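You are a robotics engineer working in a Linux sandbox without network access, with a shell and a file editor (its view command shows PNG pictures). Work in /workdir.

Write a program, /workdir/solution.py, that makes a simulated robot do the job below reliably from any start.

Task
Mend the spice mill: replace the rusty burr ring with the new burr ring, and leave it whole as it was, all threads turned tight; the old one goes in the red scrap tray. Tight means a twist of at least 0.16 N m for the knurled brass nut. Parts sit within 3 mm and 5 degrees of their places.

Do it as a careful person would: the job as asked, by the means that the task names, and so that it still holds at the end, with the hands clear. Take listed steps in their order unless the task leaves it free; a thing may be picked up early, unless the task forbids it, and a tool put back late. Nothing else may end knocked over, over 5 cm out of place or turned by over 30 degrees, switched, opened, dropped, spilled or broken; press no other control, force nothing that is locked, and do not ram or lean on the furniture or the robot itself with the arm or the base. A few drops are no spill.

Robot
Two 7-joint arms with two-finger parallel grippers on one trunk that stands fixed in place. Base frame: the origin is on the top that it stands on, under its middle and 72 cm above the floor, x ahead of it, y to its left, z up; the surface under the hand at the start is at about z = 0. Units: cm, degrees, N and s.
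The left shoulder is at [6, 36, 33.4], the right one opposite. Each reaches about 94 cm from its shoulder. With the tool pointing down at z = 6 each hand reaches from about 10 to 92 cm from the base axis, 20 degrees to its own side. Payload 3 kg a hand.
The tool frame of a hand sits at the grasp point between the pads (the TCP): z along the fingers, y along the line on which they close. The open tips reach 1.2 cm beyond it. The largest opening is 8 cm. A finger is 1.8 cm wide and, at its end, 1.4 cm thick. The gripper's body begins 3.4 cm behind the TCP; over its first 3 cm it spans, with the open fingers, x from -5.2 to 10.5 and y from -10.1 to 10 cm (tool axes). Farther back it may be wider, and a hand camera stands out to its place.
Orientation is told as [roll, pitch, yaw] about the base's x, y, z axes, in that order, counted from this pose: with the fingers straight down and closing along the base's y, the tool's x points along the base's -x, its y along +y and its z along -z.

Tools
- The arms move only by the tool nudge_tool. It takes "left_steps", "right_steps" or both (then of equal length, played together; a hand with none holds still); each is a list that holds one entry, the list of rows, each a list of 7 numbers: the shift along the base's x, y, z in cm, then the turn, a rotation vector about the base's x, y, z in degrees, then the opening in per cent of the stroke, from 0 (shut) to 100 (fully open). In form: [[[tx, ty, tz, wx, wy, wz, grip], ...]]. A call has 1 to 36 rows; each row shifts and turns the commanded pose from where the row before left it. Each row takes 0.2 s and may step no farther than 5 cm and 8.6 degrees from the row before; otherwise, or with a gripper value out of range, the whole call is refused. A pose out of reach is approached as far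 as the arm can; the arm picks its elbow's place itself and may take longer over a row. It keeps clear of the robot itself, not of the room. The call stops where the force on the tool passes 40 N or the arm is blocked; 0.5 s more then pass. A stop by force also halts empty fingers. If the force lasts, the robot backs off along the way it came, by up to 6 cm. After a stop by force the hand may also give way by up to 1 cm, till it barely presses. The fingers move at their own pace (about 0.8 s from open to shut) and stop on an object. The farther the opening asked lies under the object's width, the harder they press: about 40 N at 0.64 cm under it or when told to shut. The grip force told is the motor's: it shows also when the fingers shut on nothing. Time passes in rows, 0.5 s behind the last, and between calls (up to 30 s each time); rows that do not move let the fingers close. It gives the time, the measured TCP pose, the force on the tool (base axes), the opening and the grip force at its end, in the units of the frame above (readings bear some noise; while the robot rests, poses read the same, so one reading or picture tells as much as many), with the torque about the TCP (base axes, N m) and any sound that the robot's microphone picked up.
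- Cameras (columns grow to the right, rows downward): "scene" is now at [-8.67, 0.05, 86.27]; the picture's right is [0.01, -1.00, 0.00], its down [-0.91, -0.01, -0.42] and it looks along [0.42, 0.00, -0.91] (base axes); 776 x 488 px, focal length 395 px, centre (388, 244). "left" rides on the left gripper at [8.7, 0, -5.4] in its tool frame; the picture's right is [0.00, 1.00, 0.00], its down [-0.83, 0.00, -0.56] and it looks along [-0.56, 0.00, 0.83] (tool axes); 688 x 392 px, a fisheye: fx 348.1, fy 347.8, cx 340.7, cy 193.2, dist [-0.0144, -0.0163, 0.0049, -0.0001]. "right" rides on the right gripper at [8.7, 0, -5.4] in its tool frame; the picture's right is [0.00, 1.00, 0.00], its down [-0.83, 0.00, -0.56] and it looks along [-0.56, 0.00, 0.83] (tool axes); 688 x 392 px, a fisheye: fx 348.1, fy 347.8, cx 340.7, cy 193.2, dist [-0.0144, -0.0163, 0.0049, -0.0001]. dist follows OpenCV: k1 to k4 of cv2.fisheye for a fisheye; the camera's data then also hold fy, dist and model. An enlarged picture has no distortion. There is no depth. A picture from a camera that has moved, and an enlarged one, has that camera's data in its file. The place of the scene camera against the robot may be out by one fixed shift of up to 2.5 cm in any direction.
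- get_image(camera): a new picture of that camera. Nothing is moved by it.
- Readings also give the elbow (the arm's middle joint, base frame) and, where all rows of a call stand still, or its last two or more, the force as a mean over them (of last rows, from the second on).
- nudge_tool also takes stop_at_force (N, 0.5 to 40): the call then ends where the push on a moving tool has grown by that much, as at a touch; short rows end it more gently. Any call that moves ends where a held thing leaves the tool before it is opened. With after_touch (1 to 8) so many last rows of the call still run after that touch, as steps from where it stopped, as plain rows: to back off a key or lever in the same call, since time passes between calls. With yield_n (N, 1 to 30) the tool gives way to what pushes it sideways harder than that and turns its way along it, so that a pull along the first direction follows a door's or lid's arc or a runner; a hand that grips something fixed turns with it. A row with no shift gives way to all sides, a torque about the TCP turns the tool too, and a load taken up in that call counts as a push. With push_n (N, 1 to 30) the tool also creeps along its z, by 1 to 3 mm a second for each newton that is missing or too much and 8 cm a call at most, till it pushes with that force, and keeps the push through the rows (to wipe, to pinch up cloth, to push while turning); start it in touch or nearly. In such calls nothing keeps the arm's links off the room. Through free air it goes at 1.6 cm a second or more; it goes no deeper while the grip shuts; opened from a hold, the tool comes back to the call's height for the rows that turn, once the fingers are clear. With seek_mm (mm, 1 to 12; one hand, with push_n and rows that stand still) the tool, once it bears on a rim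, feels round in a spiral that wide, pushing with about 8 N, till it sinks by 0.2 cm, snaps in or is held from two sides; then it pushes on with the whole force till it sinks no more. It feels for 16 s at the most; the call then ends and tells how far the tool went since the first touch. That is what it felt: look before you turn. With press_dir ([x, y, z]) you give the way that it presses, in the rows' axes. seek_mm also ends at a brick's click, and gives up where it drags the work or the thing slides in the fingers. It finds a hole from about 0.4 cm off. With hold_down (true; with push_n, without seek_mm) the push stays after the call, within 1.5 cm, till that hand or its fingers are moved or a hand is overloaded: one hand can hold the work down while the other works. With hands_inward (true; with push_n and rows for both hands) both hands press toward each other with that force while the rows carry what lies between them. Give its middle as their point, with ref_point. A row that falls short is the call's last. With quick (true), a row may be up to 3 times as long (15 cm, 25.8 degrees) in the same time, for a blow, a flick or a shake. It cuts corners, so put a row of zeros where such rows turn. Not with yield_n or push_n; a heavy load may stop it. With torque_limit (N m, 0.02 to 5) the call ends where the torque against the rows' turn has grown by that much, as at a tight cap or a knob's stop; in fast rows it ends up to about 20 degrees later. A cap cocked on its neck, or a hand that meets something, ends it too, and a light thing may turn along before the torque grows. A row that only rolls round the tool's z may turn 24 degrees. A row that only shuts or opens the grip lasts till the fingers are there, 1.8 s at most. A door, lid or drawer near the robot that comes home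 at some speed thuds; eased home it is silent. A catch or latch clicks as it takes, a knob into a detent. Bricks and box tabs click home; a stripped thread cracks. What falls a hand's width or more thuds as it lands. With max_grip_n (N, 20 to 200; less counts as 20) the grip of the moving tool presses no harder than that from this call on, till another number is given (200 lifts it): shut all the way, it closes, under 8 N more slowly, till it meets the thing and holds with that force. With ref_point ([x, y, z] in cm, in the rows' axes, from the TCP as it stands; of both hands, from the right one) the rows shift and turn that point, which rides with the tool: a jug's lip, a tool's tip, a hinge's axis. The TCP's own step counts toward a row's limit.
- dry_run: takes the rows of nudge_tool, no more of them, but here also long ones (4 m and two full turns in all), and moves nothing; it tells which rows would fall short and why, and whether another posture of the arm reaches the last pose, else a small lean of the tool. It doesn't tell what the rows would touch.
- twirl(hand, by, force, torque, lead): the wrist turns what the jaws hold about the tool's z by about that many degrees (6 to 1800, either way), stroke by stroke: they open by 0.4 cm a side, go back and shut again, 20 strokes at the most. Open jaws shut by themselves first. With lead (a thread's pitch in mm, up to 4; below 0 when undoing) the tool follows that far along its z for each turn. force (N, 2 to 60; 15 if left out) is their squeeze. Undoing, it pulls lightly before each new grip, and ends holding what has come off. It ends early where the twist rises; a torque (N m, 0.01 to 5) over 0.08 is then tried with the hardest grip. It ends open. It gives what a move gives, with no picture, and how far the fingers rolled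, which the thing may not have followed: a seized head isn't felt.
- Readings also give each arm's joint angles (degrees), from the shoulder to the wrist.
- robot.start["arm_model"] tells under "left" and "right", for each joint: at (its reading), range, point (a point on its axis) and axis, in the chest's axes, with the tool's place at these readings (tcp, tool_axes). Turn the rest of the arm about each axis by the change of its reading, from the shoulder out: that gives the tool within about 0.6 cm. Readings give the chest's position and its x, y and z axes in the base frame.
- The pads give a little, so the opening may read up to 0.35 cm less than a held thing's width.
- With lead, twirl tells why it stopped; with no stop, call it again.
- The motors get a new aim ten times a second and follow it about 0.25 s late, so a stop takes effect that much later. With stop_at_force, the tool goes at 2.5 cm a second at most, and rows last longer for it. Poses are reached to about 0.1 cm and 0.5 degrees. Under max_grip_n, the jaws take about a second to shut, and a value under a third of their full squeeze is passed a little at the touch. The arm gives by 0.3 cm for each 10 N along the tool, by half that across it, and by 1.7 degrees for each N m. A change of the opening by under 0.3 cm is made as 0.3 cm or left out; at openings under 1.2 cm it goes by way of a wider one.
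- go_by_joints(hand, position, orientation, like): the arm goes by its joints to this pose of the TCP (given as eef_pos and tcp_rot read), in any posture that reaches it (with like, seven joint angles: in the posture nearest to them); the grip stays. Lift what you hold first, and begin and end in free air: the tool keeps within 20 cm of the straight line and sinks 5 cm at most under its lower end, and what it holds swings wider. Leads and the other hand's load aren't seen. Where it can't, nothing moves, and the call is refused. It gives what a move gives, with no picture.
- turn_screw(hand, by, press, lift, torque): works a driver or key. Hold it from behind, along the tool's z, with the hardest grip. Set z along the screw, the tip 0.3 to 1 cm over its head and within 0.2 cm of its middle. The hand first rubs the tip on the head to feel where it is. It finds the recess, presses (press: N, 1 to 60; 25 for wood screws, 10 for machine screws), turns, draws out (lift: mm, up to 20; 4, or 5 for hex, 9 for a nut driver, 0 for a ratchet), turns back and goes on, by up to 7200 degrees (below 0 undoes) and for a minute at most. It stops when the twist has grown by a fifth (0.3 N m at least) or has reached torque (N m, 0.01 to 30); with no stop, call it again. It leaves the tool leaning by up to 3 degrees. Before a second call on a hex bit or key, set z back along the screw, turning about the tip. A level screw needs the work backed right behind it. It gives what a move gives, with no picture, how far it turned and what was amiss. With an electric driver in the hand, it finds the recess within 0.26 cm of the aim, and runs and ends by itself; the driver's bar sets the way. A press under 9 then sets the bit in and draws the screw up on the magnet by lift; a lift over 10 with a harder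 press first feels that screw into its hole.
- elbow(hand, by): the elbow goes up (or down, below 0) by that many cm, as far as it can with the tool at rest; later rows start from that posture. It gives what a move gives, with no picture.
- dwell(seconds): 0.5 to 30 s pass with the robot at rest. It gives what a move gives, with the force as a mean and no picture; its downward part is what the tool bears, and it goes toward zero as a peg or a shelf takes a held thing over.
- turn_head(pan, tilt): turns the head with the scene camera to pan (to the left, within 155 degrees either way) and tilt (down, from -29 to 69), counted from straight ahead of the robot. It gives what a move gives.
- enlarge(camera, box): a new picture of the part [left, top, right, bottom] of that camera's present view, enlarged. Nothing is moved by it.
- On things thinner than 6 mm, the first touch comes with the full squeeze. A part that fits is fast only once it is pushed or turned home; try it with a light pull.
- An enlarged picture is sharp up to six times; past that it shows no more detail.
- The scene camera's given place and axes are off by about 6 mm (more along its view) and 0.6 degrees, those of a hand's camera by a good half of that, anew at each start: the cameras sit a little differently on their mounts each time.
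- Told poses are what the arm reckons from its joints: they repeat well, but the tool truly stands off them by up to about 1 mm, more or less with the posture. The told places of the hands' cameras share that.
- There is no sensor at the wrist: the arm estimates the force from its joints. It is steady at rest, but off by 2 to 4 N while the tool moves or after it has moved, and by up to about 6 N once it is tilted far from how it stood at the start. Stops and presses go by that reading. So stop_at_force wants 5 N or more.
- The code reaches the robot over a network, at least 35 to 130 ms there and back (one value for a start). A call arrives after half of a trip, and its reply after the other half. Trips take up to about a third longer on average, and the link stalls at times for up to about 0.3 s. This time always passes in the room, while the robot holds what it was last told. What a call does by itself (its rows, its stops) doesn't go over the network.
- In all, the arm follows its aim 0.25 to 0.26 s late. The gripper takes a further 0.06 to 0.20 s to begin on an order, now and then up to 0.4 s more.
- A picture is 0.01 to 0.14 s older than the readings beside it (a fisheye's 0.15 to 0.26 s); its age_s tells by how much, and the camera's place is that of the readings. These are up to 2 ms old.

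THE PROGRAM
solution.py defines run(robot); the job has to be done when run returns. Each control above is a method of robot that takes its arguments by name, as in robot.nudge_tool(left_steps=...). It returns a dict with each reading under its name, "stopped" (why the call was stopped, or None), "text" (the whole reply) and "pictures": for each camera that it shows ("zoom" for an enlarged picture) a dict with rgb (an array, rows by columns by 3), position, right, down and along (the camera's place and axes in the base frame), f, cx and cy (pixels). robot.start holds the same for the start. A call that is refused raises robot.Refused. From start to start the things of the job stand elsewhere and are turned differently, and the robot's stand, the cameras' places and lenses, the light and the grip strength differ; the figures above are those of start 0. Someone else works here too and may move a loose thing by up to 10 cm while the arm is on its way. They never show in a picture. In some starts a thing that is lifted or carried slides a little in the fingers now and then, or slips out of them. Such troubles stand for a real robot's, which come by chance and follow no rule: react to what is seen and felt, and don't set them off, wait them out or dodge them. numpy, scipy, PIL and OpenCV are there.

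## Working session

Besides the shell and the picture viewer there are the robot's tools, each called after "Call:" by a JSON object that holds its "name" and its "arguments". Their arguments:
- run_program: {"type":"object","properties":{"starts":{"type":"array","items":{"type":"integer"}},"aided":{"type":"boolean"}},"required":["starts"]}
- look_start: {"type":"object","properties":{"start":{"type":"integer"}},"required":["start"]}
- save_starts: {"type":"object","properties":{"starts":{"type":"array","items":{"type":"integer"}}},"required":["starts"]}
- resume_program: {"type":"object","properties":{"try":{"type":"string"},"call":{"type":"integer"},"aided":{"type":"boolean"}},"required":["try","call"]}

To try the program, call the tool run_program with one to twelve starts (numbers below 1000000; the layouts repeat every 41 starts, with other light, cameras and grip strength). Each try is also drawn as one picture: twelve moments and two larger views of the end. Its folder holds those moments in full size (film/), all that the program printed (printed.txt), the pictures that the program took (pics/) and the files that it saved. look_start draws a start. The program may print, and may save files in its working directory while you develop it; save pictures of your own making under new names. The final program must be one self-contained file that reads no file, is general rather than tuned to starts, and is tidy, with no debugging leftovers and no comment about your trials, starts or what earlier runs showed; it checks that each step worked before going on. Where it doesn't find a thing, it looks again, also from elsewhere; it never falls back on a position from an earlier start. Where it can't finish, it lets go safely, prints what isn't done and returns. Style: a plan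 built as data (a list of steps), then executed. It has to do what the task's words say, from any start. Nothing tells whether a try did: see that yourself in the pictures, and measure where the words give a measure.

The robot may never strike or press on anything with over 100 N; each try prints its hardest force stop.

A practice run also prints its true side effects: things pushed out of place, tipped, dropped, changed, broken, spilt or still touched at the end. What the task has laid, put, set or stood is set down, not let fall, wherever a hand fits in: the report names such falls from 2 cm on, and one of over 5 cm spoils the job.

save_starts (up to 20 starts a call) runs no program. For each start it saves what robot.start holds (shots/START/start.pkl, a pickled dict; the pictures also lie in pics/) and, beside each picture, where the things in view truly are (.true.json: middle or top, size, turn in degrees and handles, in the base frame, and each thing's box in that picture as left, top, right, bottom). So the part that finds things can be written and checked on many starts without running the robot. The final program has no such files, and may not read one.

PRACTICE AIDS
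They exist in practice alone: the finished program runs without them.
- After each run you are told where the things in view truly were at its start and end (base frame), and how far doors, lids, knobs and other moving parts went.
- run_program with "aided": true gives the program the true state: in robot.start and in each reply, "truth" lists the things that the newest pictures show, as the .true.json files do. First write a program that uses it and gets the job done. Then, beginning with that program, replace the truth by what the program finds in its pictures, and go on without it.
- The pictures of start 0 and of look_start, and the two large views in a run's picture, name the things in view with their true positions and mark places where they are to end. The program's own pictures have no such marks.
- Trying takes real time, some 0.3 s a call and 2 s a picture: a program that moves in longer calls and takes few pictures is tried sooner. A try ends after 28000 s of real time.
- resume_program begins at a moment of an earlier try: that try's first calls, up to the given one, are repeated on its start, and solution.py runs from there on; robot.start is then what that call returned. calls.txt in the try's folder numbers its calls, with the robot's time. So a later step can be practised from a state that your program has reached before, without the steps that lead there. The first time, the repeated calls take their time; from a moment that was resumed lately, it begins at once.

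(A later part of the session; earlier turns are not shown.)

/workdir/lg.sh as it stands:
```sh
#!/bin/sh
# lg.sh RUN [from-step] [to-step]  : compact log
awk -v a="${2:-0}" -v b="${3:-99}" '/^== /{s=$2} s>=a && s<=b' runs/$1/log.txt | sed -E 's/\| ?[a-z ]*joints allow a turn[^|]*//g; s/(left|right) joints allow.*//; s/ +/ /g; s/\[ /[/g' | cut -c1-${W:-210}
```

Call:
{"name": "run_program", "arguments": {"starts": [189,191,159,140], "aided": true}}

```text
start 189: the program ran to its end; ended at 718 s after 260 calls; force stops 0; side effects: none; picture: runs/024_start189/film.png
truly, at the start (base frame, cm): green spice mill middle [21.7, -27.4, 8.6], turned -38.0 degrees; new burr ring middle [31.4, -19.1, 1.1], turned 39.0 degrees; brass hopper middle [21.7, -27.4, 11.7], turned -38.0 degrees; steel crank middle [24.7, -29.7, 16.7], turned -38.0 degrees; knurled brass nut middle [21.7, -27.4, 17.1], turned -38.0 degrees; rusty burr ring middle [21.7, -27.4, 10.1], turned -38.0 degrees; scrap top [57.3, -31.1, 0.4], turned 154.0 degrees; leaflet middle [43.5, 4.6, 13.3], turned -26.0 degrees
truly, at the end (base frame, cm): green spice mill middle [21.7, -27.4, 8.6], turned -38.0 degrees; new burr ring middle [21.7, -27.4, 10.1], turned 141.0 degrees; brass hopper middle [21.8, -27.4, 11.7], turned -38.0 degrees; steel crank middle [24.6, -29.7, 16.7], turned -39.0 degrees; knurled brass nut middle [21.7, -27.4, 17.1], turned -71.0 degrees; rusty burr ring middle [57.5, -31.1, 1.5], turned 106.0 degrees; scrap top [57.3, -31.1, 0.4], turned 154.0 degrees
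done 717.9

start 191: the program ran to its end; ended at 748 s after 292 calls; force stops 0; side effects: none; picture: runs/024_start191/film.png
truly, at the start (base frame, cm): green spice mill middle [23.2, -21.8, 8.6], turned -135.0 degrees; new burr ring middle [37.0, -17.4, 1.1], turned 43.0 degrees; brass hopper middle [23.2, -21.8, 11.7], turned -135.0 degrees; steel crank middle [20.6, -24.5, 16.7], turned -135.0 degrees; knurled brass nut middle [23.2, -21.8, 17.1], turned -135.0 degrees; rusty burr ring middle [23.2, -21.8, 10.1], turned -135.0 degrees; scrap top [28.9, -42.0, 0.4], turned -64.0 degrees; leaflet middle [55.9, -19.3, 13.3], turned -90.0 degrees; red scrap tray middle [28.9, -42.0, 1.3], turned -64.0 degrees
truly, at the end (base frame, cm): green spice mill middle [23.2, -21.8, 8.6], turned -135.0 degrees; new burr ring middle [23.2, -21.8, 10.1], turned -135.0 degrees; brass hopper middle [23.2, -21.8, 11.7], turned -135.0 degrees; steel crank middle [20.6, -24.4, 16.7], turned -136.0 degrees; knurled brass nut middle [23.2, -21.8, 17.1], turned -139.0 degrees; rusty burr ring middle [28.5, -42.1, 1.5], turned -60.0 degrees; scrap top [29.0, -42.0, 0.4], turned -64.0 degrees
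put the new ring in the mill: the mill is not where it was
done 747.9

start 159: the program ran to its end; ended at 840 s after 316 calls; force stops 0; side effects: none; picture: runs/024_start159/film.png
truly, at the start (base frame, cm): green spice mill middle [22.1, -21.7, 8.6], turned -1.0 degrees; new burr ring middle [41.3, -24.7, 1.1], turned 70.0 degrees; brass hopper middle [22.1, -21.7, 11.7], turned -1.0 degrees; steel crank middle [25.8, -21.8, 16.7], turned -1.0 degrees; knurled brass nut middle [22.1, -21.7, 17.1], turned -1.0 degrees; rusty burr ring middle [22.1, -21.7, 10.1], turned -1.0 degrees; scrap top [43.5, -48.6, 0.4], turned -65.0 degrees; leaflet middle [40.5, 1.3, 13.3], turned -41.0 degrees; red scrap tray middle [43.5, -48.6, 1.3], turned -65.0 degrees
truly, at the end (base frame, cm): green spice mill middle [22.1, -21.7, 8.6], turned 0.0 degrees; new burr ring middle [22.1, -21.7, 10.1], turned -179.0 degrees; brass hopper middle [22.1, -21.8, 11.7], turned 11.0 degrees; steel crank middle [25.8, -21.8, 16.7], turned -1.0 degrees; knurled brass nut middle [22.1, -21.7, 17.1], turned 177.0 degrees; rusty burr ring middle [43.9, -48.5, 1.5], turned -135.0 degrees; scrap top [43.5, -48.6, 0.4], turned -65.0 degrees
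Trying another posture: go_by_joints was refused: it found no way there; nothing moved
take off the crank: the crank has slid in the fingers
Trying another posture: go_by_joints was refused: it found no way there; nothing moved
Trying another posture: go_by_joints was refused: it found no way there; nothing moved
Trying another posture: go_by_joints was refused: it found no way there; nothing moved
put the rusty ring in the scrap tray: the left hand cannot get at the table
done 840.1

start 140: the program ran to its end; ended at 849 s after 308 calls; force stops 1, the hardest at 40 N; side effects: none; picture: runs/024_start140/film.png
truly, at the start (base frame, cm): green spice mill middle [25.7, -11.5, 8.6], turned -73.0 degrees; new burr ring middle [36.3, -45.7, 1.1], turned -51.0 degrees; brass hopper middle [25.7, -11.5, 11.7], turned -73.0 degrees; steel crank middle [26.8, -15.1, 16.7], turned -73.0 degrees; knurled brass nut middle [25.7, -11.5, 17.1], turned -73.0 degrees; rusty burr ring middle [25.7, -11.5, 10.1], turned -73.0 degrees; scrap top [56.5, -41.5, 0.4], turned -70.0 degrees; leaflet middle [53.4, -0.8, 13.3], turned -41.0 degrees
truly, at the end (base frame, cm): green spice mill middle [25.7, -11.5, 8.6], turned -72.0 degrees; new burr ring middle [25.8, -11.5, 10.1], turned 108.0 degrees; brass hopper middle [25.8, -11.5, 11.7], turned -72.0 degrees; steel crank middle [26.8, -15.0, 16.7], turned -73.0 degrees; knurled brass nut middle [25.7, -11.5, 17.1], turned 90.0 degrees; rusty burr ring middle [56.1, -41.5, 1.5], turned -101.0 degrees; scrap top [56.6, -41.5, 0.4], turned -70.0 degrees
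Trying another posture: go_by_joints was refused: it found no way there; nothing moved
Trying another posture: go_by_joints was refused: it found no way there; nothing moved
Trying another posture: go_by_joints was refused: it found no way there; nothing moved
take off the hopper: the left hand cannot get at the table
done 849.3
```

```bash
cd /workdir; cat /tmp/top.txt | grep -v '^$' | cut -c1-100 | head -30; ls -la --time-style=full-iso runs/023_start153/ runs/024_start140/step{0,11}.pkl | awk '{print $7,$9}'; for r in 140 159; do echo "#### $r"; W=240 ./lg.sh 024_start$r | grep -v 'enlarge\|get_image\|fit (\|match\|truth' | grep -B3 -A2 'REFUSED\|40 N\|passed\|blocked\|slid in' ; done
```

```text
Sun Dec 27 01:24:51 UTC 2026
%Cpu(s):  2.4 us,  0.0 sy,  0.0 ni, 95.2 id,  2.4 wa,  0.0 hi,  0.0 si,  0.0 st 
MiB Mem :   3984.7 total,   3625.1 free,    394.5 used,    178.4 buff/cache     
MiB Swap:      0.0 total,      0.0 free,      0.0 used.   3590.3 avail Mem 
  PID USER      PR  NI    VIRT    RES    SHR S  %CPU  %MEM     TIME+ COMMAND
    1 root      10 -10   65432  13416   9984 S   0.0   0.3   0:50.11 process_a+
    2 root      20   0       0      0      0 S   0.0   0.0   0:00.00 kthreadd
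    3 root      20   0       0      0      0 S   0.0   0.0   0:00.00 pool_work+
    4 root       0 -20       0      0      0 I   0.0   0.0   0:00.00 kworker/R+
    5 root       0 -20       0      0      0 I   0.0   0.0   0:00.00 kworker/R+
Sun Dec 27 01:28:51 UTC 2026
%Cpu(s):  0.0 us,  0.0 sy,  0.0 ni,100.0 id,  0.0 wa,  0.0 hi,  0.0 si,  0.0 st 
MiB Mem :   3984.7 total,   3666.2 free,    378.2 used,    128.7 buff/cache     
MiB Swap:      0.0 total,      0.0 free,      0.0 used.   3606.5 avail Mem 
  PID USER      PR  NI    VIRT    RES    SHR S  %CPU  %MEM     TIME+ COMMAND
    1 root      10 -10   65432  13416   9984 S   0.0   0.3   0:50.63 process_a+
    2 root      20   0       0      0      0 S   0.0   0.0   0:00.00 kthreadd
    3 root      20   0       0      0      0 S   0.0   0.0   0:00.00 pool_work+
    4 root       0 -20       0      0      0 I   0.0   0.0   0:00.00 kworker/R+
    5 root       0 -20       0      0      0 I   0.0   0.0   0:00.00 kworker/R+
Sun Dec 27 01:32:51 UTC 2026
%Cpu(s):  2.4 us,  0.0 sy,  0.0 ni, 97.6 id,  0.0 wa,  0.0 hi,  0.0 si,  0.0 st 
MiB Mem :   3984.7 total,   3675.7 free,    374.9 used,    116.3 buff/cache     
MiB Swap:      0.0 total,      0.0 free,      0.0 used.   3609.9 avail Mem 
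  PID USER      PR  NI    VIRT    RES    SHR S  %CPU  %MEM     TIME+ COMMAND
    1 root      10 -10   65432  13416   9984 S   0.0   0.3   0:51.11 process_a+
    2 root      20   0       0      0      0 S   0.0   0.0   0:00.00 kthreadd
    3 root      20   0       0      0      0 S   0.0   0.0   0:00.00 pool_work+
    4 root       0 -20       0      0      0 I   0.0   0.0   0:00.00 kworker/R+
    5 root       0 -20       0      0      0 I   0.0   0.0   0:00.00 kworker/R+
01:36:55.323962778 runs/024_start140/step0.pkl
02:00:55.688015423 runs/024_start140/step11.pkl
 
 
 
01:36:00.631960780 .
01:36:55.011962767 ..
00:00:00.000000000 calls.txt
01:36:00.627960779 film
00:00:00.000000000 film.png
01:35:24.678532990 pics
01:35:24.703959466 printed.txt
01:22:06.416362920 solution.py
#### 140
> set_down left (40.00 -20.00 0.00|90.0^0.0)
 #59 t301 nudge l {'stop_at_force': 7.0} [39.94, -20.02, 2.48] [-0.3, -0.3, -60.3] F [-0.9, 0.5, -1.5] gap 2.54 
 #60 t303 nudge l {'stop_at_force': 7.0} [39.96, -19.99, 1.39] [0.0, 0.3, -59.8] F [-0.3, 0.1, 2.0] gap 2.54 
 #61 t304 nudge l [40.04, -19.88, 1.25] [0.0, 0.3, -59.8] F [1.1, -0.2, 0.2] gap 4.16 stops so far: 1, the hardest at 40 N | stopped in row 1 (left hand): the force on the tool passed its limit at 40 N (the readings are from after the stop)
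 #62 t306 nudge l [39.96, -19.91, 11.44] [0.0, 0.3, -59.7] F [0.4, 0.0, -1.2] gap 4.54 stops so far: 1, the hardest at 40 N
 locate (40.00 -20.00 0.00|90.0^0.0) r3 -> (39.90 -19.92 0.03|90.0^0.0) q 0.77
== 4 take off the crank calls 64
> pick left crank 
 #65 t308 nudge l [39.97, -19.93, 11.44] [0.0, 0.3, -59.8] F [0.6, 0.0, -1.2] gap 4.54 stops so far: 1, the hardest at 40 N
 #66 t309 go_by l [40.07, -19.94, 25.44] [0.1, 0.1, -59.7] F [-0.3, -0.5, -1.1] gap 4.54 q [30 26 33 99 -16 60 9] d1 stops so far: 1, the hardest at 40 N
 #67 t311 go_by l [25.79, -11.49, 26.25] [0.2, 0.1, -85.0] F [-0.4, -0.8, 0.5] gap 4.54 q [59 -1 9 130 0 50 -18] d7 stops so far: 1, the hardest at 40 N
 locate (25.74 -11.51 0.00|-72.8^0.0) r3 -> (25.77 -11.46 0.01|-72.2^0.0) q 0.65
 #70 t317 nudge l {'stop_at_force': 7.0} [25.73, -11.49, 16.84] [0.0, -0.3, -84.5] F [0.8, -0.4, -1.2] gap 4.54 stops so far: 1, the hardest at 40 N
 #73 t320 nudge l {'stop_at_force': 7.0} [25.72, -11.49, 16.22] [0.0, -0.3, -84.5] F [-0.6, 0.2, -1.0] gap 4.54 stops so far: 1, the hardest at 40 N
 #74 t321 nudge l [25.71, -11.49, 16.21] [0.0, -0.3, -84.9] F [-1.0, 0.2, -0.9] gap 2.45 stops so far: 1, the hardest at 40 N
 #75 t323 nudge l [25.7, -11.48, 26.18] [-0.1, -0.2, -84.9] F [0.8, -0.4, -0.4] gap 2.37 stops so far: 1, the hardest at 40 N
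> check_hold left
 hold: tcp in part (-0.32 0.08 1.48|-15.5^7.1) tilt -7.1
> park left
 #78 t328 go_by l [25.21, -26.17, 17.44] [0.5, -6.9, 134.9] F [-0.5, -0.7, -0.2] gap 2.37 q [42 36 35 97 -19 60 -142] d1 stops so far: 1, the hardest at 40 N
 #79 t329 go_by l [25.23, -26.27, 11.54] [0.5, -7.0, 134.5] F [0.2, -1.1, -0.1] gap 2.37 q [45 41 32 97 -21 54 -141] d0 stops so far: 1, the hardest at 40 N
> check_hold left
 hold: tcp in part (-0.29 0.11 1.47|-21.3^7.1) tilt -7.1
> set_down left (25.00 -26.00 0.00|150.0^0.0)
 #82 t335 nudge l {'stop_at_force': 7.0} [25.18, -26.24, 2.53] [0.6, -7.1, 128.6] F [0.3, -1.1, -1.4] gap 2.37 stops so far: 1, the hardest at 40 N
 #83 t337 nudge l {'stop_at_force': 7.0} [25.24, -26.3, 1.38] [0.6, -7.3, 128.7] F [0.3, 0.0, 3.9] gap 2.37 stops so far: 1, the hardest at 40 N
 #84 t339 nudge l [25.23, -26.3, 1.38] [0.6, -7.2, 128.6] F [0.8, -1.5, -0.6] gap 4.46 stops so far: 1, the hardest at 40 N
 #85 t341 nudge l [25.19, -26.17, 11.19] [0.6, -7.2, 128.6] F [-0.5, -1.9, -2.6] gap 4.46 stops so far: 1, the hardest at 40 N
 locate (25.00 -26.00 0.00|150.0^0.0) r3 -> (25.03 -26.03 -0.15|149.9^0.0) q 0.76
== 5 take off the hopper calls 87
> pick left hopper 
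 #88 t344 nudge l [25.21, -26.21, 11.22] [0.6, -7.2, 128.6] F [-0.4, -1.7, -2.1] gap 7.66 stops so far: 1, the hardest at 40 N
 #89 t346 go_by l [25.74, -11.52, 24.33] [-0.1, 0.0, 137.1] F [-0.3, -0.1, -1.3] gap 7.66 q [62 1 6 131 0 48 -155] d4 stops so far: 1, the hardest at 40 N
 locate (25.74 -11.51 0.00|-72.8^0.0) r3 -> (25.75 -11.49 -0.02|-72.8^0.0) q 0.75
 #92 t352 nudge l {'stop_at_force': 7.0} [25.76, -11.49, 15.19] [-0.1, 0.0, 137.6] F [-0.8, 0.3, 0.7] gap 7.66 stops so far: 1, the hardest at 40 N
 #95 t355 nudge l {'stop_at_force': 7.0} [25.76, -11.47, 14.28] [-0.1, 0.0, 137.1] F [-0.3, -0.3, -0.6] gap 7.66 stops so far: 1, the hardest at 40 N
 #96 t356 nudge l [25.77, -11.47, 14.28] [-0.1, 0.0, 137.1] F [-0.2, -0.5, -0.6] gap 5.76 stops so far: 1, the hardest at 40 N
 #97 t358 nudge l [25.71, -11.45, 24.33] [-0.1, 0.0, 137.1] F [-1.0, -0.1, -1.8] gap 5.76 stops so far: 1, the hardest at 40 N
> check_hold left
 hold: tcp in part (0.06 0.04 5.37|-150.0^0.0) tilt 0.0
> park left
 REFUSED go_by_joints was refused: it found no way there; nothing moved
!! Trying another posture: go_by_joints was refused: it found no way there; nothing moved
 REFUSED go_by_joints was refused: it found no way there; nothing moved
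!! Trying another posture: go_by_joints was refused: it found no way there; nothing moved
 REFUSED go_by_joints was refused: it found no way there; nothing moved
!! Trying another posture: go_by_joints was refused: it found no way there; nothing moved
!! take off the hopper: the left hand cannot get at the table
> park left
 #103 t364 cpu2.6 go_by l [25.66, -11.52, 38.33] [0.0, 0.0, 137.2] F [1.1, -0.4, -1.2] gap 5.76 q [59 -8 8 120 1 68 -156] d1 stops so far: 1, the hardest at 40 N
 #104 t370 go_by l [39.94, -11.03, 15.31] [0.1, 0.0, 29.7] F [0.2, -0.1, -1.7] gap 5.76 q [80 22 -26 120 15 41 74] d1 stops so far: 1, the hardest at 40 N
> check_hold left
 hold: tcp in part (0.06 0.04 5.37|-150.0^0.0) tilt -0.0
> set_down left (40.00 -11.00 0.00|180.0^0.0)
 #107 t375 nudge l {'stop_at_force': 7.0} [39.93, -11.06, 6.37] [0.1, 0.1, 30.2] F [-0.1, 0.4, -1.7] gap 5.76 stops so far: 1, the hardest at 40 N
 #108 t378 nudge l {'stop_at_force': 7.0} [39.97, -11.06, 5.29] [0.0, 0.0, 30.2] F [-1.0, -0.1, -0.2] gap 5.76 stops so far: 1, the hardest at 40 N | stopped in row 7 (left hand): the force on the tool changed by as much as was asked; the c
 #109 t379 nudge l [39.97, -11.06, 5.29] [0.0, 0.0, 30.2] F [-0.6, -0.2, -0.5] gap 7.66 stops so far: 1, the hardest at 40 N
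 #110 t381 nudge l [39.91, -11.01, 15.32] [0.1, 0.0, 30.2] F [0.0, -0.7, -0.5] gap 7.66 stops so far: 1, the hardest at 40 N
 locate (40.00 -11.00 0.00|180.0^0.0) r3 -> (39.99 -11.07 -0.05|180.0^0.0) q 0.79
== 6 put the rusty ring in the scrap tray calls 112
> pick left rusty ring 
 #113 t383 nudge l [39.94, -11.03, 15.31] [0.1, 0.0, 30.2] F [0.1, -0.5, -0.6] gap 6.06 stops so far: 1, the hardest at 40 N
 #114 t386 go_by l [25.68, -11.5, 27.51] [0.1, 44.8, -20.2] F [0.6, -2.3, -0.2] gap 6.06 q [56 19 1 102 25 96 31] d1 stops so far: 1, the hardest at 40 N
 #115 t386 go_by l [25.77, -11.57, 21.53] [0.1, 45.0, -20.1] F [0.4, -2.6, -0.4] gap 6.06 q [56 24 2 105 25 90 29] d1 stops so far: 1, the hardest at 40 N
 locate (25.74 -11.51 0.00|-72.8^0.0) r3 -> (25.65 -11.45 0.00|-72.8^0.0) q 0.54
 #118 t392 nudge l {'stop_at_force': 7.0} [25.77, -11.48, 12.35] [0.1, 44.9, -20.0] F [1.1, -2.7, -0.3] gap 6.06 stops so far: 1, the hardest at 40 N
 #121 t395 nudge l {'stop_at_force': 7.0} [25.65, -11.53, 11.51] [-0.3, 45.3, -20.7] F [1.3, -3.2, -1.2] gap 6.06 stops so far: 1, the hardest at 40 N
 #122 t396 nudge l [25.67, -11.51, 11.55] [-0.1, 45.3, -20.6] F [1.2, -2.4, -0.3] gap 4.1 stops so far: 1, the hardest at 40 N
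 #123 t398 nudge l [25.72, -11.51, 21.47] [-0.1, 45.3, -20.7] F [0.6, -2.4, -2.7] gap 4.1 stops so far: 1, the hardest at 40 N
> check_hold left
 hold: tcp in part (-0.03 -0.04 2.63|52.1^45.0) tilt 45.0
> bring right rusty ring 
> park left right 
 #126 t409 cpu8.7 go_by l [25.75, -11.53, 27.47] [-0.1, 45.3, -20.6] F [0.4, -3.4, -2.8] gap 4.1 q [54 20 4 102 24 96 32] d0 stops so far: 1, the hardest at 40 N
 #127 t411 go_by l [12.96, 7.02, 12.65] [0.1, 45.1, -7.8] F [1.8, -2.6, -1.9] gap 4.1 q [53 1 6 156 39 62 21] d8 stops so far: 1, the hardest at 40 N
> check_hold left
 hold: tcp in part (-0.03 -0.04 2.63|52.1^45.0) tilt 45.0
> set_down left (13.00 7.00 0.00|-60.0^0.0)
 #130 t417 nudge l {'stop_at_force': 7.0} [12.92, 6.99, 3.74] [-0.1, 44.8, -8.0] F [1.4, -1.0, -1.4] gap 4.1 stops so far: 1, the hardest at 40 N
 #131 t419 nudge l {'stop_at_force': 7.0} [12.95, 7.04, 2.54] [-0.1, 44.8, -8.0] F [0.9, -1.5, 0.7] gap 4.1 stops so far: 1, the hardest at 40 N | stopped in row 8 (left hand): the force on the tool changed by as much as was asked; the comm
 #132 t420 nudge l [12.95, 7.04, 2.53] [-0.1, 44.8, -8.0] F [0.9, -1.5, 0.6] gap 6.0 stops so far: 1, the hardest at 40 N
 #133 t422 nudge l [13.01, 7.06, 12.7] [0.1, 44.9, -7.8] F [0.1, -2.2, -0.9] gap 6.0 stops so far: 1, the hardest at 40 N
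 locate (13.00 7.00 0.00|-60.0^0.0) r3 -> (12.98 7.06 -0.05|-59.6^0.0) q 0.79
> pick right rusty ring 
 #136 t425 nudge r [20.97, -17.13, 72.24] [0.0, 22.1, 51.6] F [-0.9, 1.4, -0.7] gap 6.0 stops so far: 1, the hardest at 40 N
 #137 t427 go_by l [10.22, 1.95, 40.03] [-4.8, 54.9, -35.9] F [0.3, -3.2, 0.2] gap 6.0 q [68 -11 -3 125 30 112 31] d4 stops so far: 1, the hardest at 40 N
 #138 t429 go_by l [11.63, 18.85, 66.93] [14.1, 56.7, -42.3] F [2.1, -4.9, 0.7] gap 6.0 q [88 -23 -19 95 19 162 39] d4 stops so far: 1, the hardest at 40 N
 #139 t431 go_by l [15.22, 13.77, 72.19] [0.0, 21.9, -67.7] F [0.1, -2.1, 2.0] gap 6.0 q [65 -20 2 75 0 147 -1] d2 stops so far: 1, the hardest at 40 N
 #140 t435 cpu1.3 go_by r [24.24, -5.2, 51.6] [0.1, 0.2, 60.4] F [-3.6, 0.2, -0.8] gap 6.0 q [60 -35 0 125 0 90 -1] d0 stops so far: 1, the hardest at 40 N
 #141 t437 go_by r [12.98, 7.09, 12.32] [0.2, 45.0, 67.9] F [-1.6, 0.0, -0.8] gap 6.0 q [68 27 10 115 4 83 9] d1 stops so far: 1, the hardest at 40 N
 locate (12.98 7.06 0.00|-59.6^0.0) r3 -> (13.00 7.06 -0.07|-59.2^0.0) q 0.77
 #144 t443 nudge r {'stop_at_force': 7.0} [12.98, 7.07, 3.27] [0.2, 45.0, 68.4] F [-4.1, 0.0, -1.3] gap 6.0 stops so far: 1, the hardest at 40 N
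 #147 t446 nudge r {'stop_at_force': 7.0} [13.0, 7.08, 2.43] [-0.5, 45.1, 68.4] F [-2.0, 0.3, -2.2] gap 6.0 stops so far: 1, the hardest at 40 N
 #148 t447 nudge r [13.01, 7.09, 2.44] [-0.6, 45.1, 68.8] F [-1.7, 0.7, -2.0] gap 4.1 stops so far: 1, the hardest at 40 N
 #149 t449 nudge r [13.02, 7.02, 12.28] [-0.6, 45.1, 68.8] F [-1.3, 0.5, -3.1] gap 4.1 stops so far: 1, the hardest at 40 N
> check_hold right
 hold: tcp in part (0.04 0.01 2.48|128.2^45.0) tilt 45.0
 #152 t454 go_by r [46.4, -5.37, 57.66] [1.1, -5.0, 27.7] F [-1.7, 0.2, -1.5] gap 4.1 q [36 -10 1 95 0 90 9] d1 stops so far: 1, the hardest at 40 N
 #153 t456 go_by r [56.05, -41.5, 12.87] [0.2, 44.8, 28.4] F [-1.8, 1.4, -3.8] gap 4.1 q [7 33 -7 104 -16 84 -21] d0 stops so far: 1, the hardest at 40 N
> hunt tray (56.00 -41.50 0.00|-70.0^0.0) 
 spot_tray 0.56 (56.00 -41.50 0.00|-70.0^0.0)
 #156 t460 cpu1.3 go_by r [55.98, -41.59, 12.9] [0.2, 44.8, 28.4] F [-2.0, 2.1, -3.9] gap 4.1 q [7 33 -7 104 -16 84 -21] d0 stops so far: 1, the hardest at 40 N
> check_hold right
 hold: tcp in part (0.04 0.01 2.46|128.2^45.0) tilt 45.0
> set_down right (56.00 -41.50 0.40|-100.0^0.0)
 #159 t466 nudge r {'stop_at_force': 7.0} [55.96, -41.54, 3.77] [-0.2, 45.3, 28.1] F [-1.9, 1.0, -1.9] gap 4.1 stops so far: 1, the hardest at 40 N
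 #160 t468 nudge r {'stop_at_force': 7.0} [56.11, -41.53, 2.96] [0.0, 44.7, 28.3] F [-1.2, 1.4, 0.0] gap 4.1 stops so far: 1, the hardest at 40 N | stopped in row 7 (right hand): the force on the tool changed by as much as was asked; the co
 #161 t469 nudge r [56.07, -41.52, 2.97] [0.2, 44.8, 28.1] F [0.3, 1.4, 2.0] gap 5.98 stops so far: 1, the hardest at 40 N
 #162 t471 nudge r [56.02, -41.5, 12.89] [0.2, 45.0, 28.1] F [-0.8, 2.4, -2.5] gap 5.98 stops so far: 1, the hardest at 40 N
 locate (56.00 -41.50 0.40|-100.0^0.0) r3 -> (56.09 -41.52 0.47|-100.2^0.0) q 0.75
== 7 put the new ring in the mill calls 164
> bring left new ring 
> pick right new ring 
 #165 t478 cpu5.2 nudge r [56.03, -41.5, 12.86] [0.2, 45.1, 28.1] F [-0.8, 2.4, -2.4] gap 5.98 stops so far: 1, the hardest at 40 N
 #166 t482 cpu2.2 go_by r [36.11, -45.35, 12.4] [0.0, 44.9, -13.3] F [-2.3, 4.1, -1.3] gap 5.98 q [-10 11 -6 140 -1 74 -2] d1 stops so far: 1, the hardest at 40 N
 locate (36.14 -45.31 0.00|-50.8^0.0) r3 -> (36.37 -45.68 -0.00|-51.2^0.0) q 0.82
 #169 t488 nudge r {'stop_at_force': 7.0} [36.33, -45.68, 3.28] [0.0, 45.0, -13.8] F [-1.2, 3.2, -2.2] gap 5.98 stops so far: 1, the hardest at 40 N
 #172 t491 nudge r {'stop_at_force': 7.0} [36.36, -45.66, 2.39] [0.0, 45.1, -14.3] F [-2.8, 2.7, -1.3] gap 5.98 stops so far: 1, the hardest at 40 N
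 #173 t493 nudge r [36.37, -45.67, 2.4] [0.0, 45.0, -14.2] F [-2.9, 2.7, -1.1] gap 4.11 stops so far: 1, the hardest at 40 N
 #174 t495 nudge r [36.4, -45.75, 12.47] [0.1, 45.0, -14.2] F [-2.2, 1.2, -3.2] gap 4.11 stops so far: 1, the hardest at 40 N
> check_hold right
 hold: tcp in part (-0.02 -0.03 2.41|37.4^45.0) tilt 45.0
> park right left 
 #177 t501 cpu2.7 go_by r [42.1, -14.94, 23.23] [-1.1, 44.9, 24.6] F [0.4, 0.8, -3.3] gap 4.11 q [32 13 -3 116 3 95 3] d2 stops so far: 1, the hardest at 40 N
< truncated 64 characters >0, 1.0, -2.0] gap 4.11 q [76 15 -1 94 6 116 8] d3 stops so far: 1, the hardest at 40 N
 #179 t504 go_by r [15.91, 9.94, 12.39] [0.2, 44.9, 67.7] F [-1.9, 1.4, -1.4] gap 4.11 q [76 31 -1 107 6 87 5] d2 stops so far: 1, the hardest at 40 N
> check_hold right
 hold: tcp in part (-0.02 -0.04 2.39|37.5^45.0) tilt 45.0
> set_down right (16.00 10.00 0.00|30.0^0.0)
 #182 t510 nudge r {'stop_at_force': 7.0} [15.97, 9.95, 3.47] [0.2, 45.0, 67.7] F [-1.6, 1.3, -2.4] gap 4.11 stops so far: 1, the hardest at 40 N
 #183 t512 nudge r {'stop_at_force': 7.0} [16.05, 9.97, 2.42] [-0.4, 45.1, 67.2] F [-1.7, -0.3, -0.4] gap 4.11 stops so far: 1, the hardest at 40 N | stopped in row 8 (right hand): the force on the tool changed by as much as was asked; the 
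 #184 t513 nudge r [16.05, 9.97, 2.41] [-0.4, 45.1, 67.2] F [-1.9, -0.1, -1.0] gap 6.02 stops so far: 1, the hardest at 40 N
 #185 t515 nudge r [15.97, 9.94, 12.42] [-0.4, 45.0, 67.2] F [-1.9, 1.1, -2.6] gap 6.02 stops so far: 1, the hardest at 40 N
 locate (16.00 10.00 0.00|30.0^0.0) r3 -> (16.02 9.97 -0.03|30.4^0.0) q 0.78
> pick left new ring 
 #188 t518 nudge l [15.22, 13.74, 72.2] [0.0, 21.9, -67.6] F [-0.4, -1.8, -0.4] gap 6.0 stops so far: 1, the hardest at 40 N
 #189 t519 go_by r [15.92, 9.96, 18.4] [-0.4, 44.9, 67.2] F [-2.0, -0.4, -1.6] gap 6.02 q [74 25 2 106 5 93 7] d1 stops so far: 1, the hardest at 40 N
 #190 t521 go_by r [45.7, -10.33, 67.02] [-33.1, -2.0, 32.6] F [-1.6, -1.0, -1.2] gap 6.02 q [58 -6 -9 79 -36 111 6] d3 stops so far: 1, the hardest at 40 N
 #191 t524 go_by r [21.0, -17.1, 72.17] [-0.3, 22.0, 51.6] F [-3.0, 2.0, -1.6] gap 6.02 q [50 -20 1 75 0 147 -1] d2 stops so far: 1, the hardest at 40 N
 #192 t527 go_by l [16.0, 10.0, 36.48] [-0.3, 45.0, -37.3] F [0.2, -3.3, 0.7] gap 6.0 q [93 -26 -33 137 8 105 30] d0 stops so far: 1, the hardest at 40 N
 #193 t528 go_by l [16.0, 9.95, 12.55] [0.1, 45.0, -36.9] F [1.9, -4.0, 0.8] gap 6.0 q [92 5 -32 150 19 70 8] d1 stops so far: 1, the hardest at 40 N
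 locate (16.02 9.97 0.00|30.4^0.0) r3 -> (15.99 9.99 0.06|30.9^0.0) q 0.78
 #196 t534 nudge l {'stop_at_force': 7.0} [16.03, 9.93, 3.36] [0.1, 44.9, -36.9] F [0.4, -1.9, -0.1] gap 6.0 stops so far: 1, the hardest at 40 N
 #199 t537 nudge l {'stop_at_force': 7.0} [16.04, 10.01, 2.49] [0.1, 45.4, -36.4] F [2.3, -3.1, 0.8] gap 6.0 stops so far: 1, the hardest at 40 N
 #200 t539 nudge l [15.98, 9.94, 2.49] [-0.5, 45.4, -36.5] F [1.3, -3.4, 1.1] gap 4.13 stops so far: 1, the hardest at 40 N
 #201 t541 nudge l [16.03, 10.04, 12.53] [-0.5, 45.4, -36.5] F [0.7, -3.4, -0.8] gap 4.13 stops so far: 1, the hardest at 40 N
> check_hold left
 hold: tcp in part (-0.00 0.03 2.51|-66.4^45.0) tilt 45.0
 #204 t544 go_by l [25.71, -11.56, 27.51] [0.3, 45.0, 41.8] F [0.7, -0.5, -3.9] gap 4.13 q [58 -1 -2 134 57 57 61] d10 stops so far: 1, the hardest at 40 N
 #205 t545 go_by l [25.72, -11.53, 21.46] [0.3, 44.9, 41.7] F [1.0, 0.0, -3.7] gap 4.13 q [47 5 10 135 61 52 54] d2 stops so far: 1, the hardest at 40 N
> check_hold left
 hold: tcp in part (-0.01 0.04 2.51|-66.6^45.0) tilt 45.0
 locate (25.74 -11.51 0.00|-72.1^0.0) r3 -> (25.65 -11.58 0.00|-72.1^0.0) q 0.56
> insert left (25.74 -11.51 9.00|107.9^0.0)
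 #210 t552 nudge l {'stop_at_force': 7.0} [25.73, -11.53, 13.68] [0.3, 44.9, 41.7] F [-0.1, 0.5, -3.8] gap 4.13 stops so far: 1, the hardest at 40 N
> check_hold left
 hold: tcp in part (-0.02 0.03 2.60|-66.7^45.0) tilt 45.0
 #213 t554 nudge l {'stop_at_force': 7.0} [25.71, -11.53, 12.91] [-0.6, 45.3, 40.6] F [1.2, 0.8, -2.7] gap 4.13 stops so far: 1, the hardest at 40 N
 #214 t556 nudge l {'stop_at_force': 7.0} [25.71, -11.55, 11.52] [-0.3, 44.8, 40.8] F [0.1, 0.4, -1.3] gap 4.13 stops so far: 1, the hardest at 40 N | stopped in row 9 (left hand): the force on the tool changed by as much as was asked; the 
 #215 t558 nudge l [25.71, -11.55, 11.51] [-0.3, 44.8, 40.8] F [-0.5, 0.4, -1.6] gap 6.02 stops so far: 1, the hardest at 40 N
 #216 t560 nudge l [25.76, -11.55, 21.49] [-0.3, 44.7, 40.8] F [0.2, 0.0, -3.1] gap 6.02 stops so far: 1, the hardest at 40 N
> check_seat left new ring
 locate (25.74 -11.51 9.00|107.9^0.0) r0.5 -> (25.71 -11.55 8.89|107.9^0.0) q 0.86
== 8 put the hopper back calls 218
> bring left hopper 
> pick left hopper 
 #219 t562 nudge l [25.76, -11.56, 21.47] [-0.3, 44.8, 40.8] F [0.3, 0.1, -3.1] gap 7.62 stops so far: 1, the hardest at 40 N
 #220 t563 go_by l [25.82, -11.58, 27.49] [-0.3, 44.7, 40.9] F [0.9, 0.5, -2.9] gap 7.62 q [45 -1 11 134 56 57 60] d0 stops so far: 1, the hardest at 40 N
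 #221 t565 go_by l [40.01, -11.04, 15.28] [0.1, 0.1, 29.9] F [0.4, 0.0, -0.2] gap 7.62 q [80 22 -27 120 15 41 74] d0 stops so far: 1, the hardest at 40 N
 locate (39.99 -11.07 0.00|180.0^0.0) r3 -> (39.98 -11.07 -0.06|180.0^0.0) q 0.78
 #224 t571 nudge l {'stop_at_force': 7.0} [39.99, -11.08, 6.13] [0.1, 0.0, 29.9] F [-0.7, 0.3, -0.4] gap 7.62 stops so far: 1, the hardest at 40 N
 #227 t574 nudge l {'stop_at_force': 7.0} [40.04, -11.01, 5.33] [-0.4, -0.2, 30.5] F [-0.2, -0.8, 0.1] gap 7.62 stops so far: 1, the hardest at 40 N
 #228 t575 nudge l [40.04, -11.02, 5.34] [-0.3, -0.2, 30.4] F [-0.2, -0.5, 0.4] gap 5.74 stops so far: 1, the hardest at 40 N
 #229 t577 nudge l [40.0, -11.04, 15.31] [-0.3, -0.1, 30.5] F [1.0, 0.0, -2.1] gap 5.74 stops so far: 1, the hardest at 40 N
> check_hold left
 hold: tcp in part (-0.03 -0.02 5.41|-150.0^0.0) tilt 0.0
 #232 t585 go_by l [25.71, -11.46, 38.41] [-0.1, 0.2, 138.2] F [-0.6, 0.1, -2.2] gap 5.74 q [66 -8 1 120 0 68 -154] d0 stops so far: 1, the hardest at 40 N
 #233 t586 go_by l [25.76, -11.5, 24.46] [-0.1, 0.2, 138.2] F [0.3, -0.8, -1.3] gap 5.74 q [65 1 2 132 0 48 -154] d1 stops so far: 1, the hardest at 40 N
> check_hold left
 hold: tcp in part (-0.04 -0.03 5.41|-150.0^0.0) tilt 0.0
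 locate (25.74 -11.51 0.00|-72.1^0.0) r3 -> (25.77 -11.50 -0.00|-72.1^0.0) q 0.66
> insert left (25.74 -11.51 9.00|-72.1^0.0)
 #238 t593 nudge l {'stop_at_force': 7.0} [25.72, -11.46, 16.56] [-0.1, 0.1, 137.7] F [0.1, -0.2, -1.3] gap 5.74 stops so far: 1, the hardest at 40 N
> check_hold left
 hold: tcp in part (-0.04 -0.03 5.41|-150.0^0.0) tilt -0.0
 #241 t595 nudge l {'stop_at_force': 7.0} [25.65, -11.55, 15.74] [0.0, -0.3, 137.7] F [-1.2, 0.1, -2.3] gap 5.74 stops so far: 1, the hardest at 40 N
 #242 t598 nudge l {'stop_at_force': 7.0} [25.76, -11.41, 14.35] [0.0, 0.2, 137.7] F [0.3, -0.8, -0.3] gap 5.74 stops so far: 1, the hardest at 40 N | stopped in row 9 (left hand): the force on the tool changed by as much as was asked; the 
 #243 t599 nudge l [25.76, -11.41, 14.35] [0.0, 0.2, 137.8] F [0.7, -0.8, -0.5] gap 7.65 stops so far: 1, the hardest at 40 N
 #244 t601 nudge l [25.78, -11.44, 24.41] [0.0, 0.2, 137.8] F [0.0, -0.2, -0.3] gap 7.65 stops so far: 1, the hardest at 40 N
> check_seat left hopper
 locate (25.74 -11.51 9.00|-72.1^0.0) r0.5 -> (25.82 -11.52 8.99|-72.1^0.0) q 0.82
== 9 put the crank back calls 246
> bring left crank 
> pick left crank 
 #247 t604 nudge l [25.78, -11.44, 24.45] [0.0, 0.2, 137.7] F [1.0, -0.2, -0.4] gap 4.45 stops so far: 1, the hardest at 40 N
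 #248 t605 go_by l [25.0, -26.08, 11.38] [0.0, -0.2, 126.0] F [1.0, -0.3, -0.6] gap 4.45 q [45 38 31 103 -26 46 -145] d1 stops so far: 1, the hardest at 40 N
 locate (25.03 -26.03 0.00|149.9^0.0) r3 -> (25.05 -26.06 -0.13|149.9^0.0) q 0.76
 #251 t612 nudge l {'stop_at_force': 7.0} [25.04, -26.03, 2.32] [-0.1, 0.1, 125.6] F [-0.3, -0.3, -1.5] gap 4.45 stops so far: 1, the hardest at 40 N
 #254 t614 nudge l {'stop_at_force': 7.0} [25.07, -26.04, 1.39] [-0.1, 0.1, 125.7] F [-0.1, -0.6, -0.9] gap 4.45 stops so far: 1, the hardest at 40 N
 #255 t616 nudge l [25.06, -26.04, 1.37] [-0.1, 0.1, 125.7] F [-0.2, -0.9, -0.7] gap 2.37 stops so far: 1, the hardest at 40 N
 #256 t618 nudge l [25.09, -26.06, 11.38] [-0.1, 0.1, 125.7] F [0.6, -1.6, -2.2] gap 2.37 stops so far: 1, the hardest at 40 N
> check_hold left
 hold: tcp in part (-0.03 0.01 1.47|-23.7^0.0) tilt -0.0
 #259 t620 go_by l [25.09, -26.03, 17.39] [-0.1, 0.1, 125.7] F [0.5, -1.2, -1.7] gap 2.37 q [43 32 34 104 -23 51 -147] d0 stops so far: 1, the hardest at 40 N
 #260 t624 go_by l [25.75, -11.5, 26.23] [-0.1, 0.1, -96.0] F [-0.3, -0.2, -1.6] gap 2.37 q [54 -1 13 130 0 50 -29] d11 stops so far: 1, the hardest at 40 N
> check_hold left
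 hold: tcp in part (-0.04 0.01 1.47|-23.7^0.0) tilt -0.0
 locate (25.74 -11.51 0.00|-72.1^0.0) r3 -> (25.81 -11.49 -0.04|-72.1^0.0) q 0.63
> insert left (25.74 -11.51 14.80|-72.1^0.0)
 #265 t630 nudge l {'stop_at_force': 7.0} [25.75, -11.45, 18.92] [0.3, -0.1, -96.1] F [0.4, -0.6, -2.9] gap 2.37 stops so far: 1, the hardest at 40 N
> check_hold left
 hold: tcp in part (-0.04 0.01 1.47|-23.6^0.0) tilt -0.0
 #268 t632 nudge l {'stop_at_force': 7.0} [25.75, -11.44, 17.97] [-0.1, -0.2, -95.6] F [0.6, 0.7, -2.0] gap 2.37 stops so far: 1, the hardest at 40 N
 #269 t635 nudge l {'stop_at_force': 7.0} [25.76, -11.53, 16.18] [0.0, -0.2, -95.6] F [-0.1, 0.0, -0.6] gap 2.37 stops so far: 1, the hardest at 40 N | stopped in row 11 (left hand): the force on the tool changed by as much as was asked; th
 #270 t636 nudge l [25.75, -11.54, 16.18] [0.2, 0.2, -95.6] F [-0.2, -0.3, -0.8] gap 4.37 stops so far: 1, the hardest at 40 N
 #271 t638 nudge l [25.76, -11.5, 26.22] [0.2, 0.2, -95.6] F [0.1, -0.3, -1.6] gap 4.37 stops so far: 1, the hardest at 40 N
> check_seat left crank
 locate (25.74 -11.51 14.80|-72.1^0.0) r0.5 -> (25.74 -11.54 14.71|-72.1^0.0) q 0.78
== 10 screw the nut on tight calls 273
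> bring left nut 
> pick left nut 
 #274 t641 nudge l [25.76, -11.51, 26.25] [0.2, 0.2, -95.6] F [0.0, -0.8, -0.9] gap 4.37 stops so far: 1, the hardest at 40 N
 #275 t643 go_by l [39.9, -19.9, 25.35] [-0.2, 0.1, -59.9] F [0.6, -1.5, -0.9] gap 4.37 q [28 27 35 99 -17 60 9] d1 stops so far: 1, the hardest at 40 N
 #276 t644 go_by l [39.83, -19.96, 11.4] [-0.1, 0.1, -59.8] F [-0.1, -1.1, -0.9] gap 4.37 q [33 38 29 102 -25 46 14] d1 stops so far: 1, the hardest at 40 N
 locate (39.90 -19.92 0.00|90.0^0.0) r3 -> (39.95 -19.93 -0.02|90.0^0.0) q 0.74
 #279 t650 nudge l {'stop_at_force': 7.0} [39.92, -19.9, 2.28] [-0.1, 0.1, -60.2] F [0.3, -1.3, -1.2] gap 4.37 stops so far: 1, the hardest at 40 N
 #282 t652 nudge l {'stop_at_force': 7.0} [39.92, -19.94, 1.41] [-0.1, 0.1, -60.2] F [0.7, -0.8, -2.0] gap 4.37 stops so far: 1, the hardest at 40 N
 #283 t653 nudge l [39.97, -19.88, 1.4] [-0.1, 0.0, -60.2] F [0.4, -0.6, -1.7] gap 2.54 stops so far: 1, the hardest at 40 N
 #284 t655 nudge l [39.91, -19.85, 11.43] [-0.1, 0.1, -60.2] F [0.0, -0.3, -1.8] gap 2.54 stops so far: 1, the hardest at 40 N
> check_hold left
 hold: tcp in part (0.08 0.01 1.50|-150.0^0.0) tilt 0.0
 #287 t658 go_by l [39.97, -19.89, 25.45] [-0.2, 0.0, -59.8] F [0.0, -0.6, -1.7] gap 2.54 q [30 26 33 99 -16 60 9] d1 stops so far: 1, the hardest at 40 N
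 #288 t662 go_by l [25.79, -11.63, 27.71] [0.2, -0.1, 138.3] F [0.6, -0.4, -2.2] gap 2.54 q [50 -2 18 129 1 52 -155] d13 stops so far: 1, the hardest at 40 N
> check_hold left
 hold: tcp in part (0.08 0.01 1.50|-150.0^0.0) tilt 0.0
 locate (25.74 -11.51 0.00|-72.1^0.0) r3 -> (25.83 -11.56 0.04|-72.1^0.0) q 0.55
> insert left (25.74 -11.51 16.20|-72.1^0.0)
 #293 t669 nudge l {'stop_at_force': 7.0} [25.74, -11.61, 20.16] [-0.4, -0.2, 138.3] F [0.8, -1.4, -1.2] gap 2.54 stops so far: 1, the hardest at 40 N
> check_hold left
 hold: tcp in part (0.08 0.01 1.50|-150.0^0.0) tilt 0.0
 #296 t671 nudge l {'stop_at_force': 7.0} [25.8, -11.57, 19.21] [0.1, 0.4, 137.7] F [-0.5, -1.3, -0.4] gap 2.54 stops so far: 1, the hardest at 40 N
 #297 t673 nudge l {'stop_at_force': 7.0} [25.77, -11.5, 18.44] [0.1, 0.3, 137.8] F [-1.5, 0.7, -1.1] gap 2.54 stops so far: 1, the hardest at 40 N | stopped in row 6 (left hand): the force on the tool changed by as much as was asked; the c
 #298 t674 nudge l [25.85, -11.58, 18.55] [0.1, 0.3, 137.8] F [-0.3, 0.2, 0.0] gap 4.54 stops so far: 1, the hardest at 40 N
> tighten left
 #299 t675 nudge l {'stop_at_force': 7.0} [25.78, -11.53, 18.53] [0.1, -0.2, 137.7] F [-0.3, -0.1, -0.6] gap 4.54 stops so far: 1, the hardest at 40 N
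 #300 t738 twirl l {'by': 1080} [25.73, -11.48, 18.2] [-0.5, -0.1, 97.1] F [0.2, -1.2, -0.3] gap 4.06 stops so far: 1, the hardest at 40 N | fingers rolled: 940.0 | strokes: 6
 #301 t801 twirl l {'by': 1080} [25.75, -11.46, 17.88] [-0.5, 0.4, 66.7] F [-0.5, -0.1, -0.9] gap 4.06 stops so far: 1, the hardest at 40 N | fingers rolled: 930.0 | strokes: 6
 #302 t839 twirl l {'by': 1080} [25.67, -11.46, 17.8] [0.1, 0.5, 155.2] F [1.0, -0.8, -1.3] gap 3.98 stops so far: 1, the hardest at 40 N | fingers rolled: 326.0 | strokes: 4 | stopped: the twist at the wrist rose to the torque asked for
 #303 t840 nudge l [25.67, -11.46, 17.8] [0.1, 0.5, 155.2] F [0.9, -0.9, -1.4] gap 4.48 stops so far: 1, the hardest at 40 N
 #304 t842 nudge l [25.67, -11.49, 27.78] [0.2, 0.6, 155.2] F [0.5, -1.4, -1.4] gap 4.48 stops so far: 1, the hardest at 40 N
> check_seat left nut
 locate (25.74 -11.51 16.20|-72.1^0.0) r0.5 -> (25.71 -11.48 16.05|-72.1^0.0) q 0.85
== 11 take the hands away calls 306
 #307 t847 go_by l [45.37, 4.03, 57.64] [-0.2, -5.2, -39.4] F [0.3, -0.2, -2.4] gap 4.48 q [35 -10 3 95 1 90 -1] d4 stops so far: 1, the hardest at 40 N
 #308 t849 go_by l [15.13, 13.79, 72.23] [0.2, 21.9, -67.6] F [-0.1, -1.3, 0.2] gap 4.48 q [65 -20 2 75 0 147 -1] d2 stops so far: 1, the hardest at 40 N
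!! done 849.3
#### 159
> park left
 #75 t307 cpu2.1 go_by l [22.12, -21.79, 32.15] [0.1, 0.1, -25.0] F [0.8, -2.5, 0.0] gap 2.38 q [70 10 4 108 -1 63 50] d1 
 #76 t311 go_by l [16.58, 0.52, 15.63] [-44.1, 11.2, 151.9] F [0.2, -3.4, 1.0] gap 2.38 q [35 13 52 138 -38 77 -91] d0 
 REFUSED go_by_joints was refused: it found no way there; nothing moved
!! Trying another posture: go_by_joints was refused: it found no way there; nothing moved
 #78 t314 go_by l [10.14, -13.99, 25.4] [-0.2, -5.8, -173.5] F [1.0, 0.6, -0.8] gap 2.38 q [-10 23 96 133 -22 52 -73] d0 
 #79 t315 go_by l [10.18, -13.98, 11.37] [0.0, -5.8, -173.7] F [1.5, -0.6, 2.6] gap 2.38 q [18 34 63 135 -42 37 -62] d0 
> check_hold left
!! take off the crank: the crank has slid in the fingers
> park left
 #82 t319 go_by l [10.16, -13.95, 17.39] [-0.1, -5.9, -173.6] F [1.0, -0.6, 0.6] gap 2.38 q [7 29 76 135 -34 43 -67] d1 
--
> bring right rusty ring 
> park left right 
 #130 t401 cpu6.8 go_by l [22.09, -21.74, 27.43] [0.2, 45.2, -53.3] F [1.0, 0.1, -1.5] gap 4.13 q [56 47 23 60 1 118 25] d0 
 REFUSED go_by_joints was refused: it found no way there; nothing moved
!! Trying another posture: go_by_joints was refused: it found no way there; nothing moved
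 REFUSED go_by_joints was refused: it found no way there; nothing moved
!! Trying another posture: go_by_joints was refused: it found no way there; nothing moved
 REFUSED go_by_joints was refused: it found no way there; nothing moved
!! Trying another posture: go_by_joints was refused: it found no way there; nothing moved
!! put the rusty ring in the scrap tray: the left hand cannot get at the table
```

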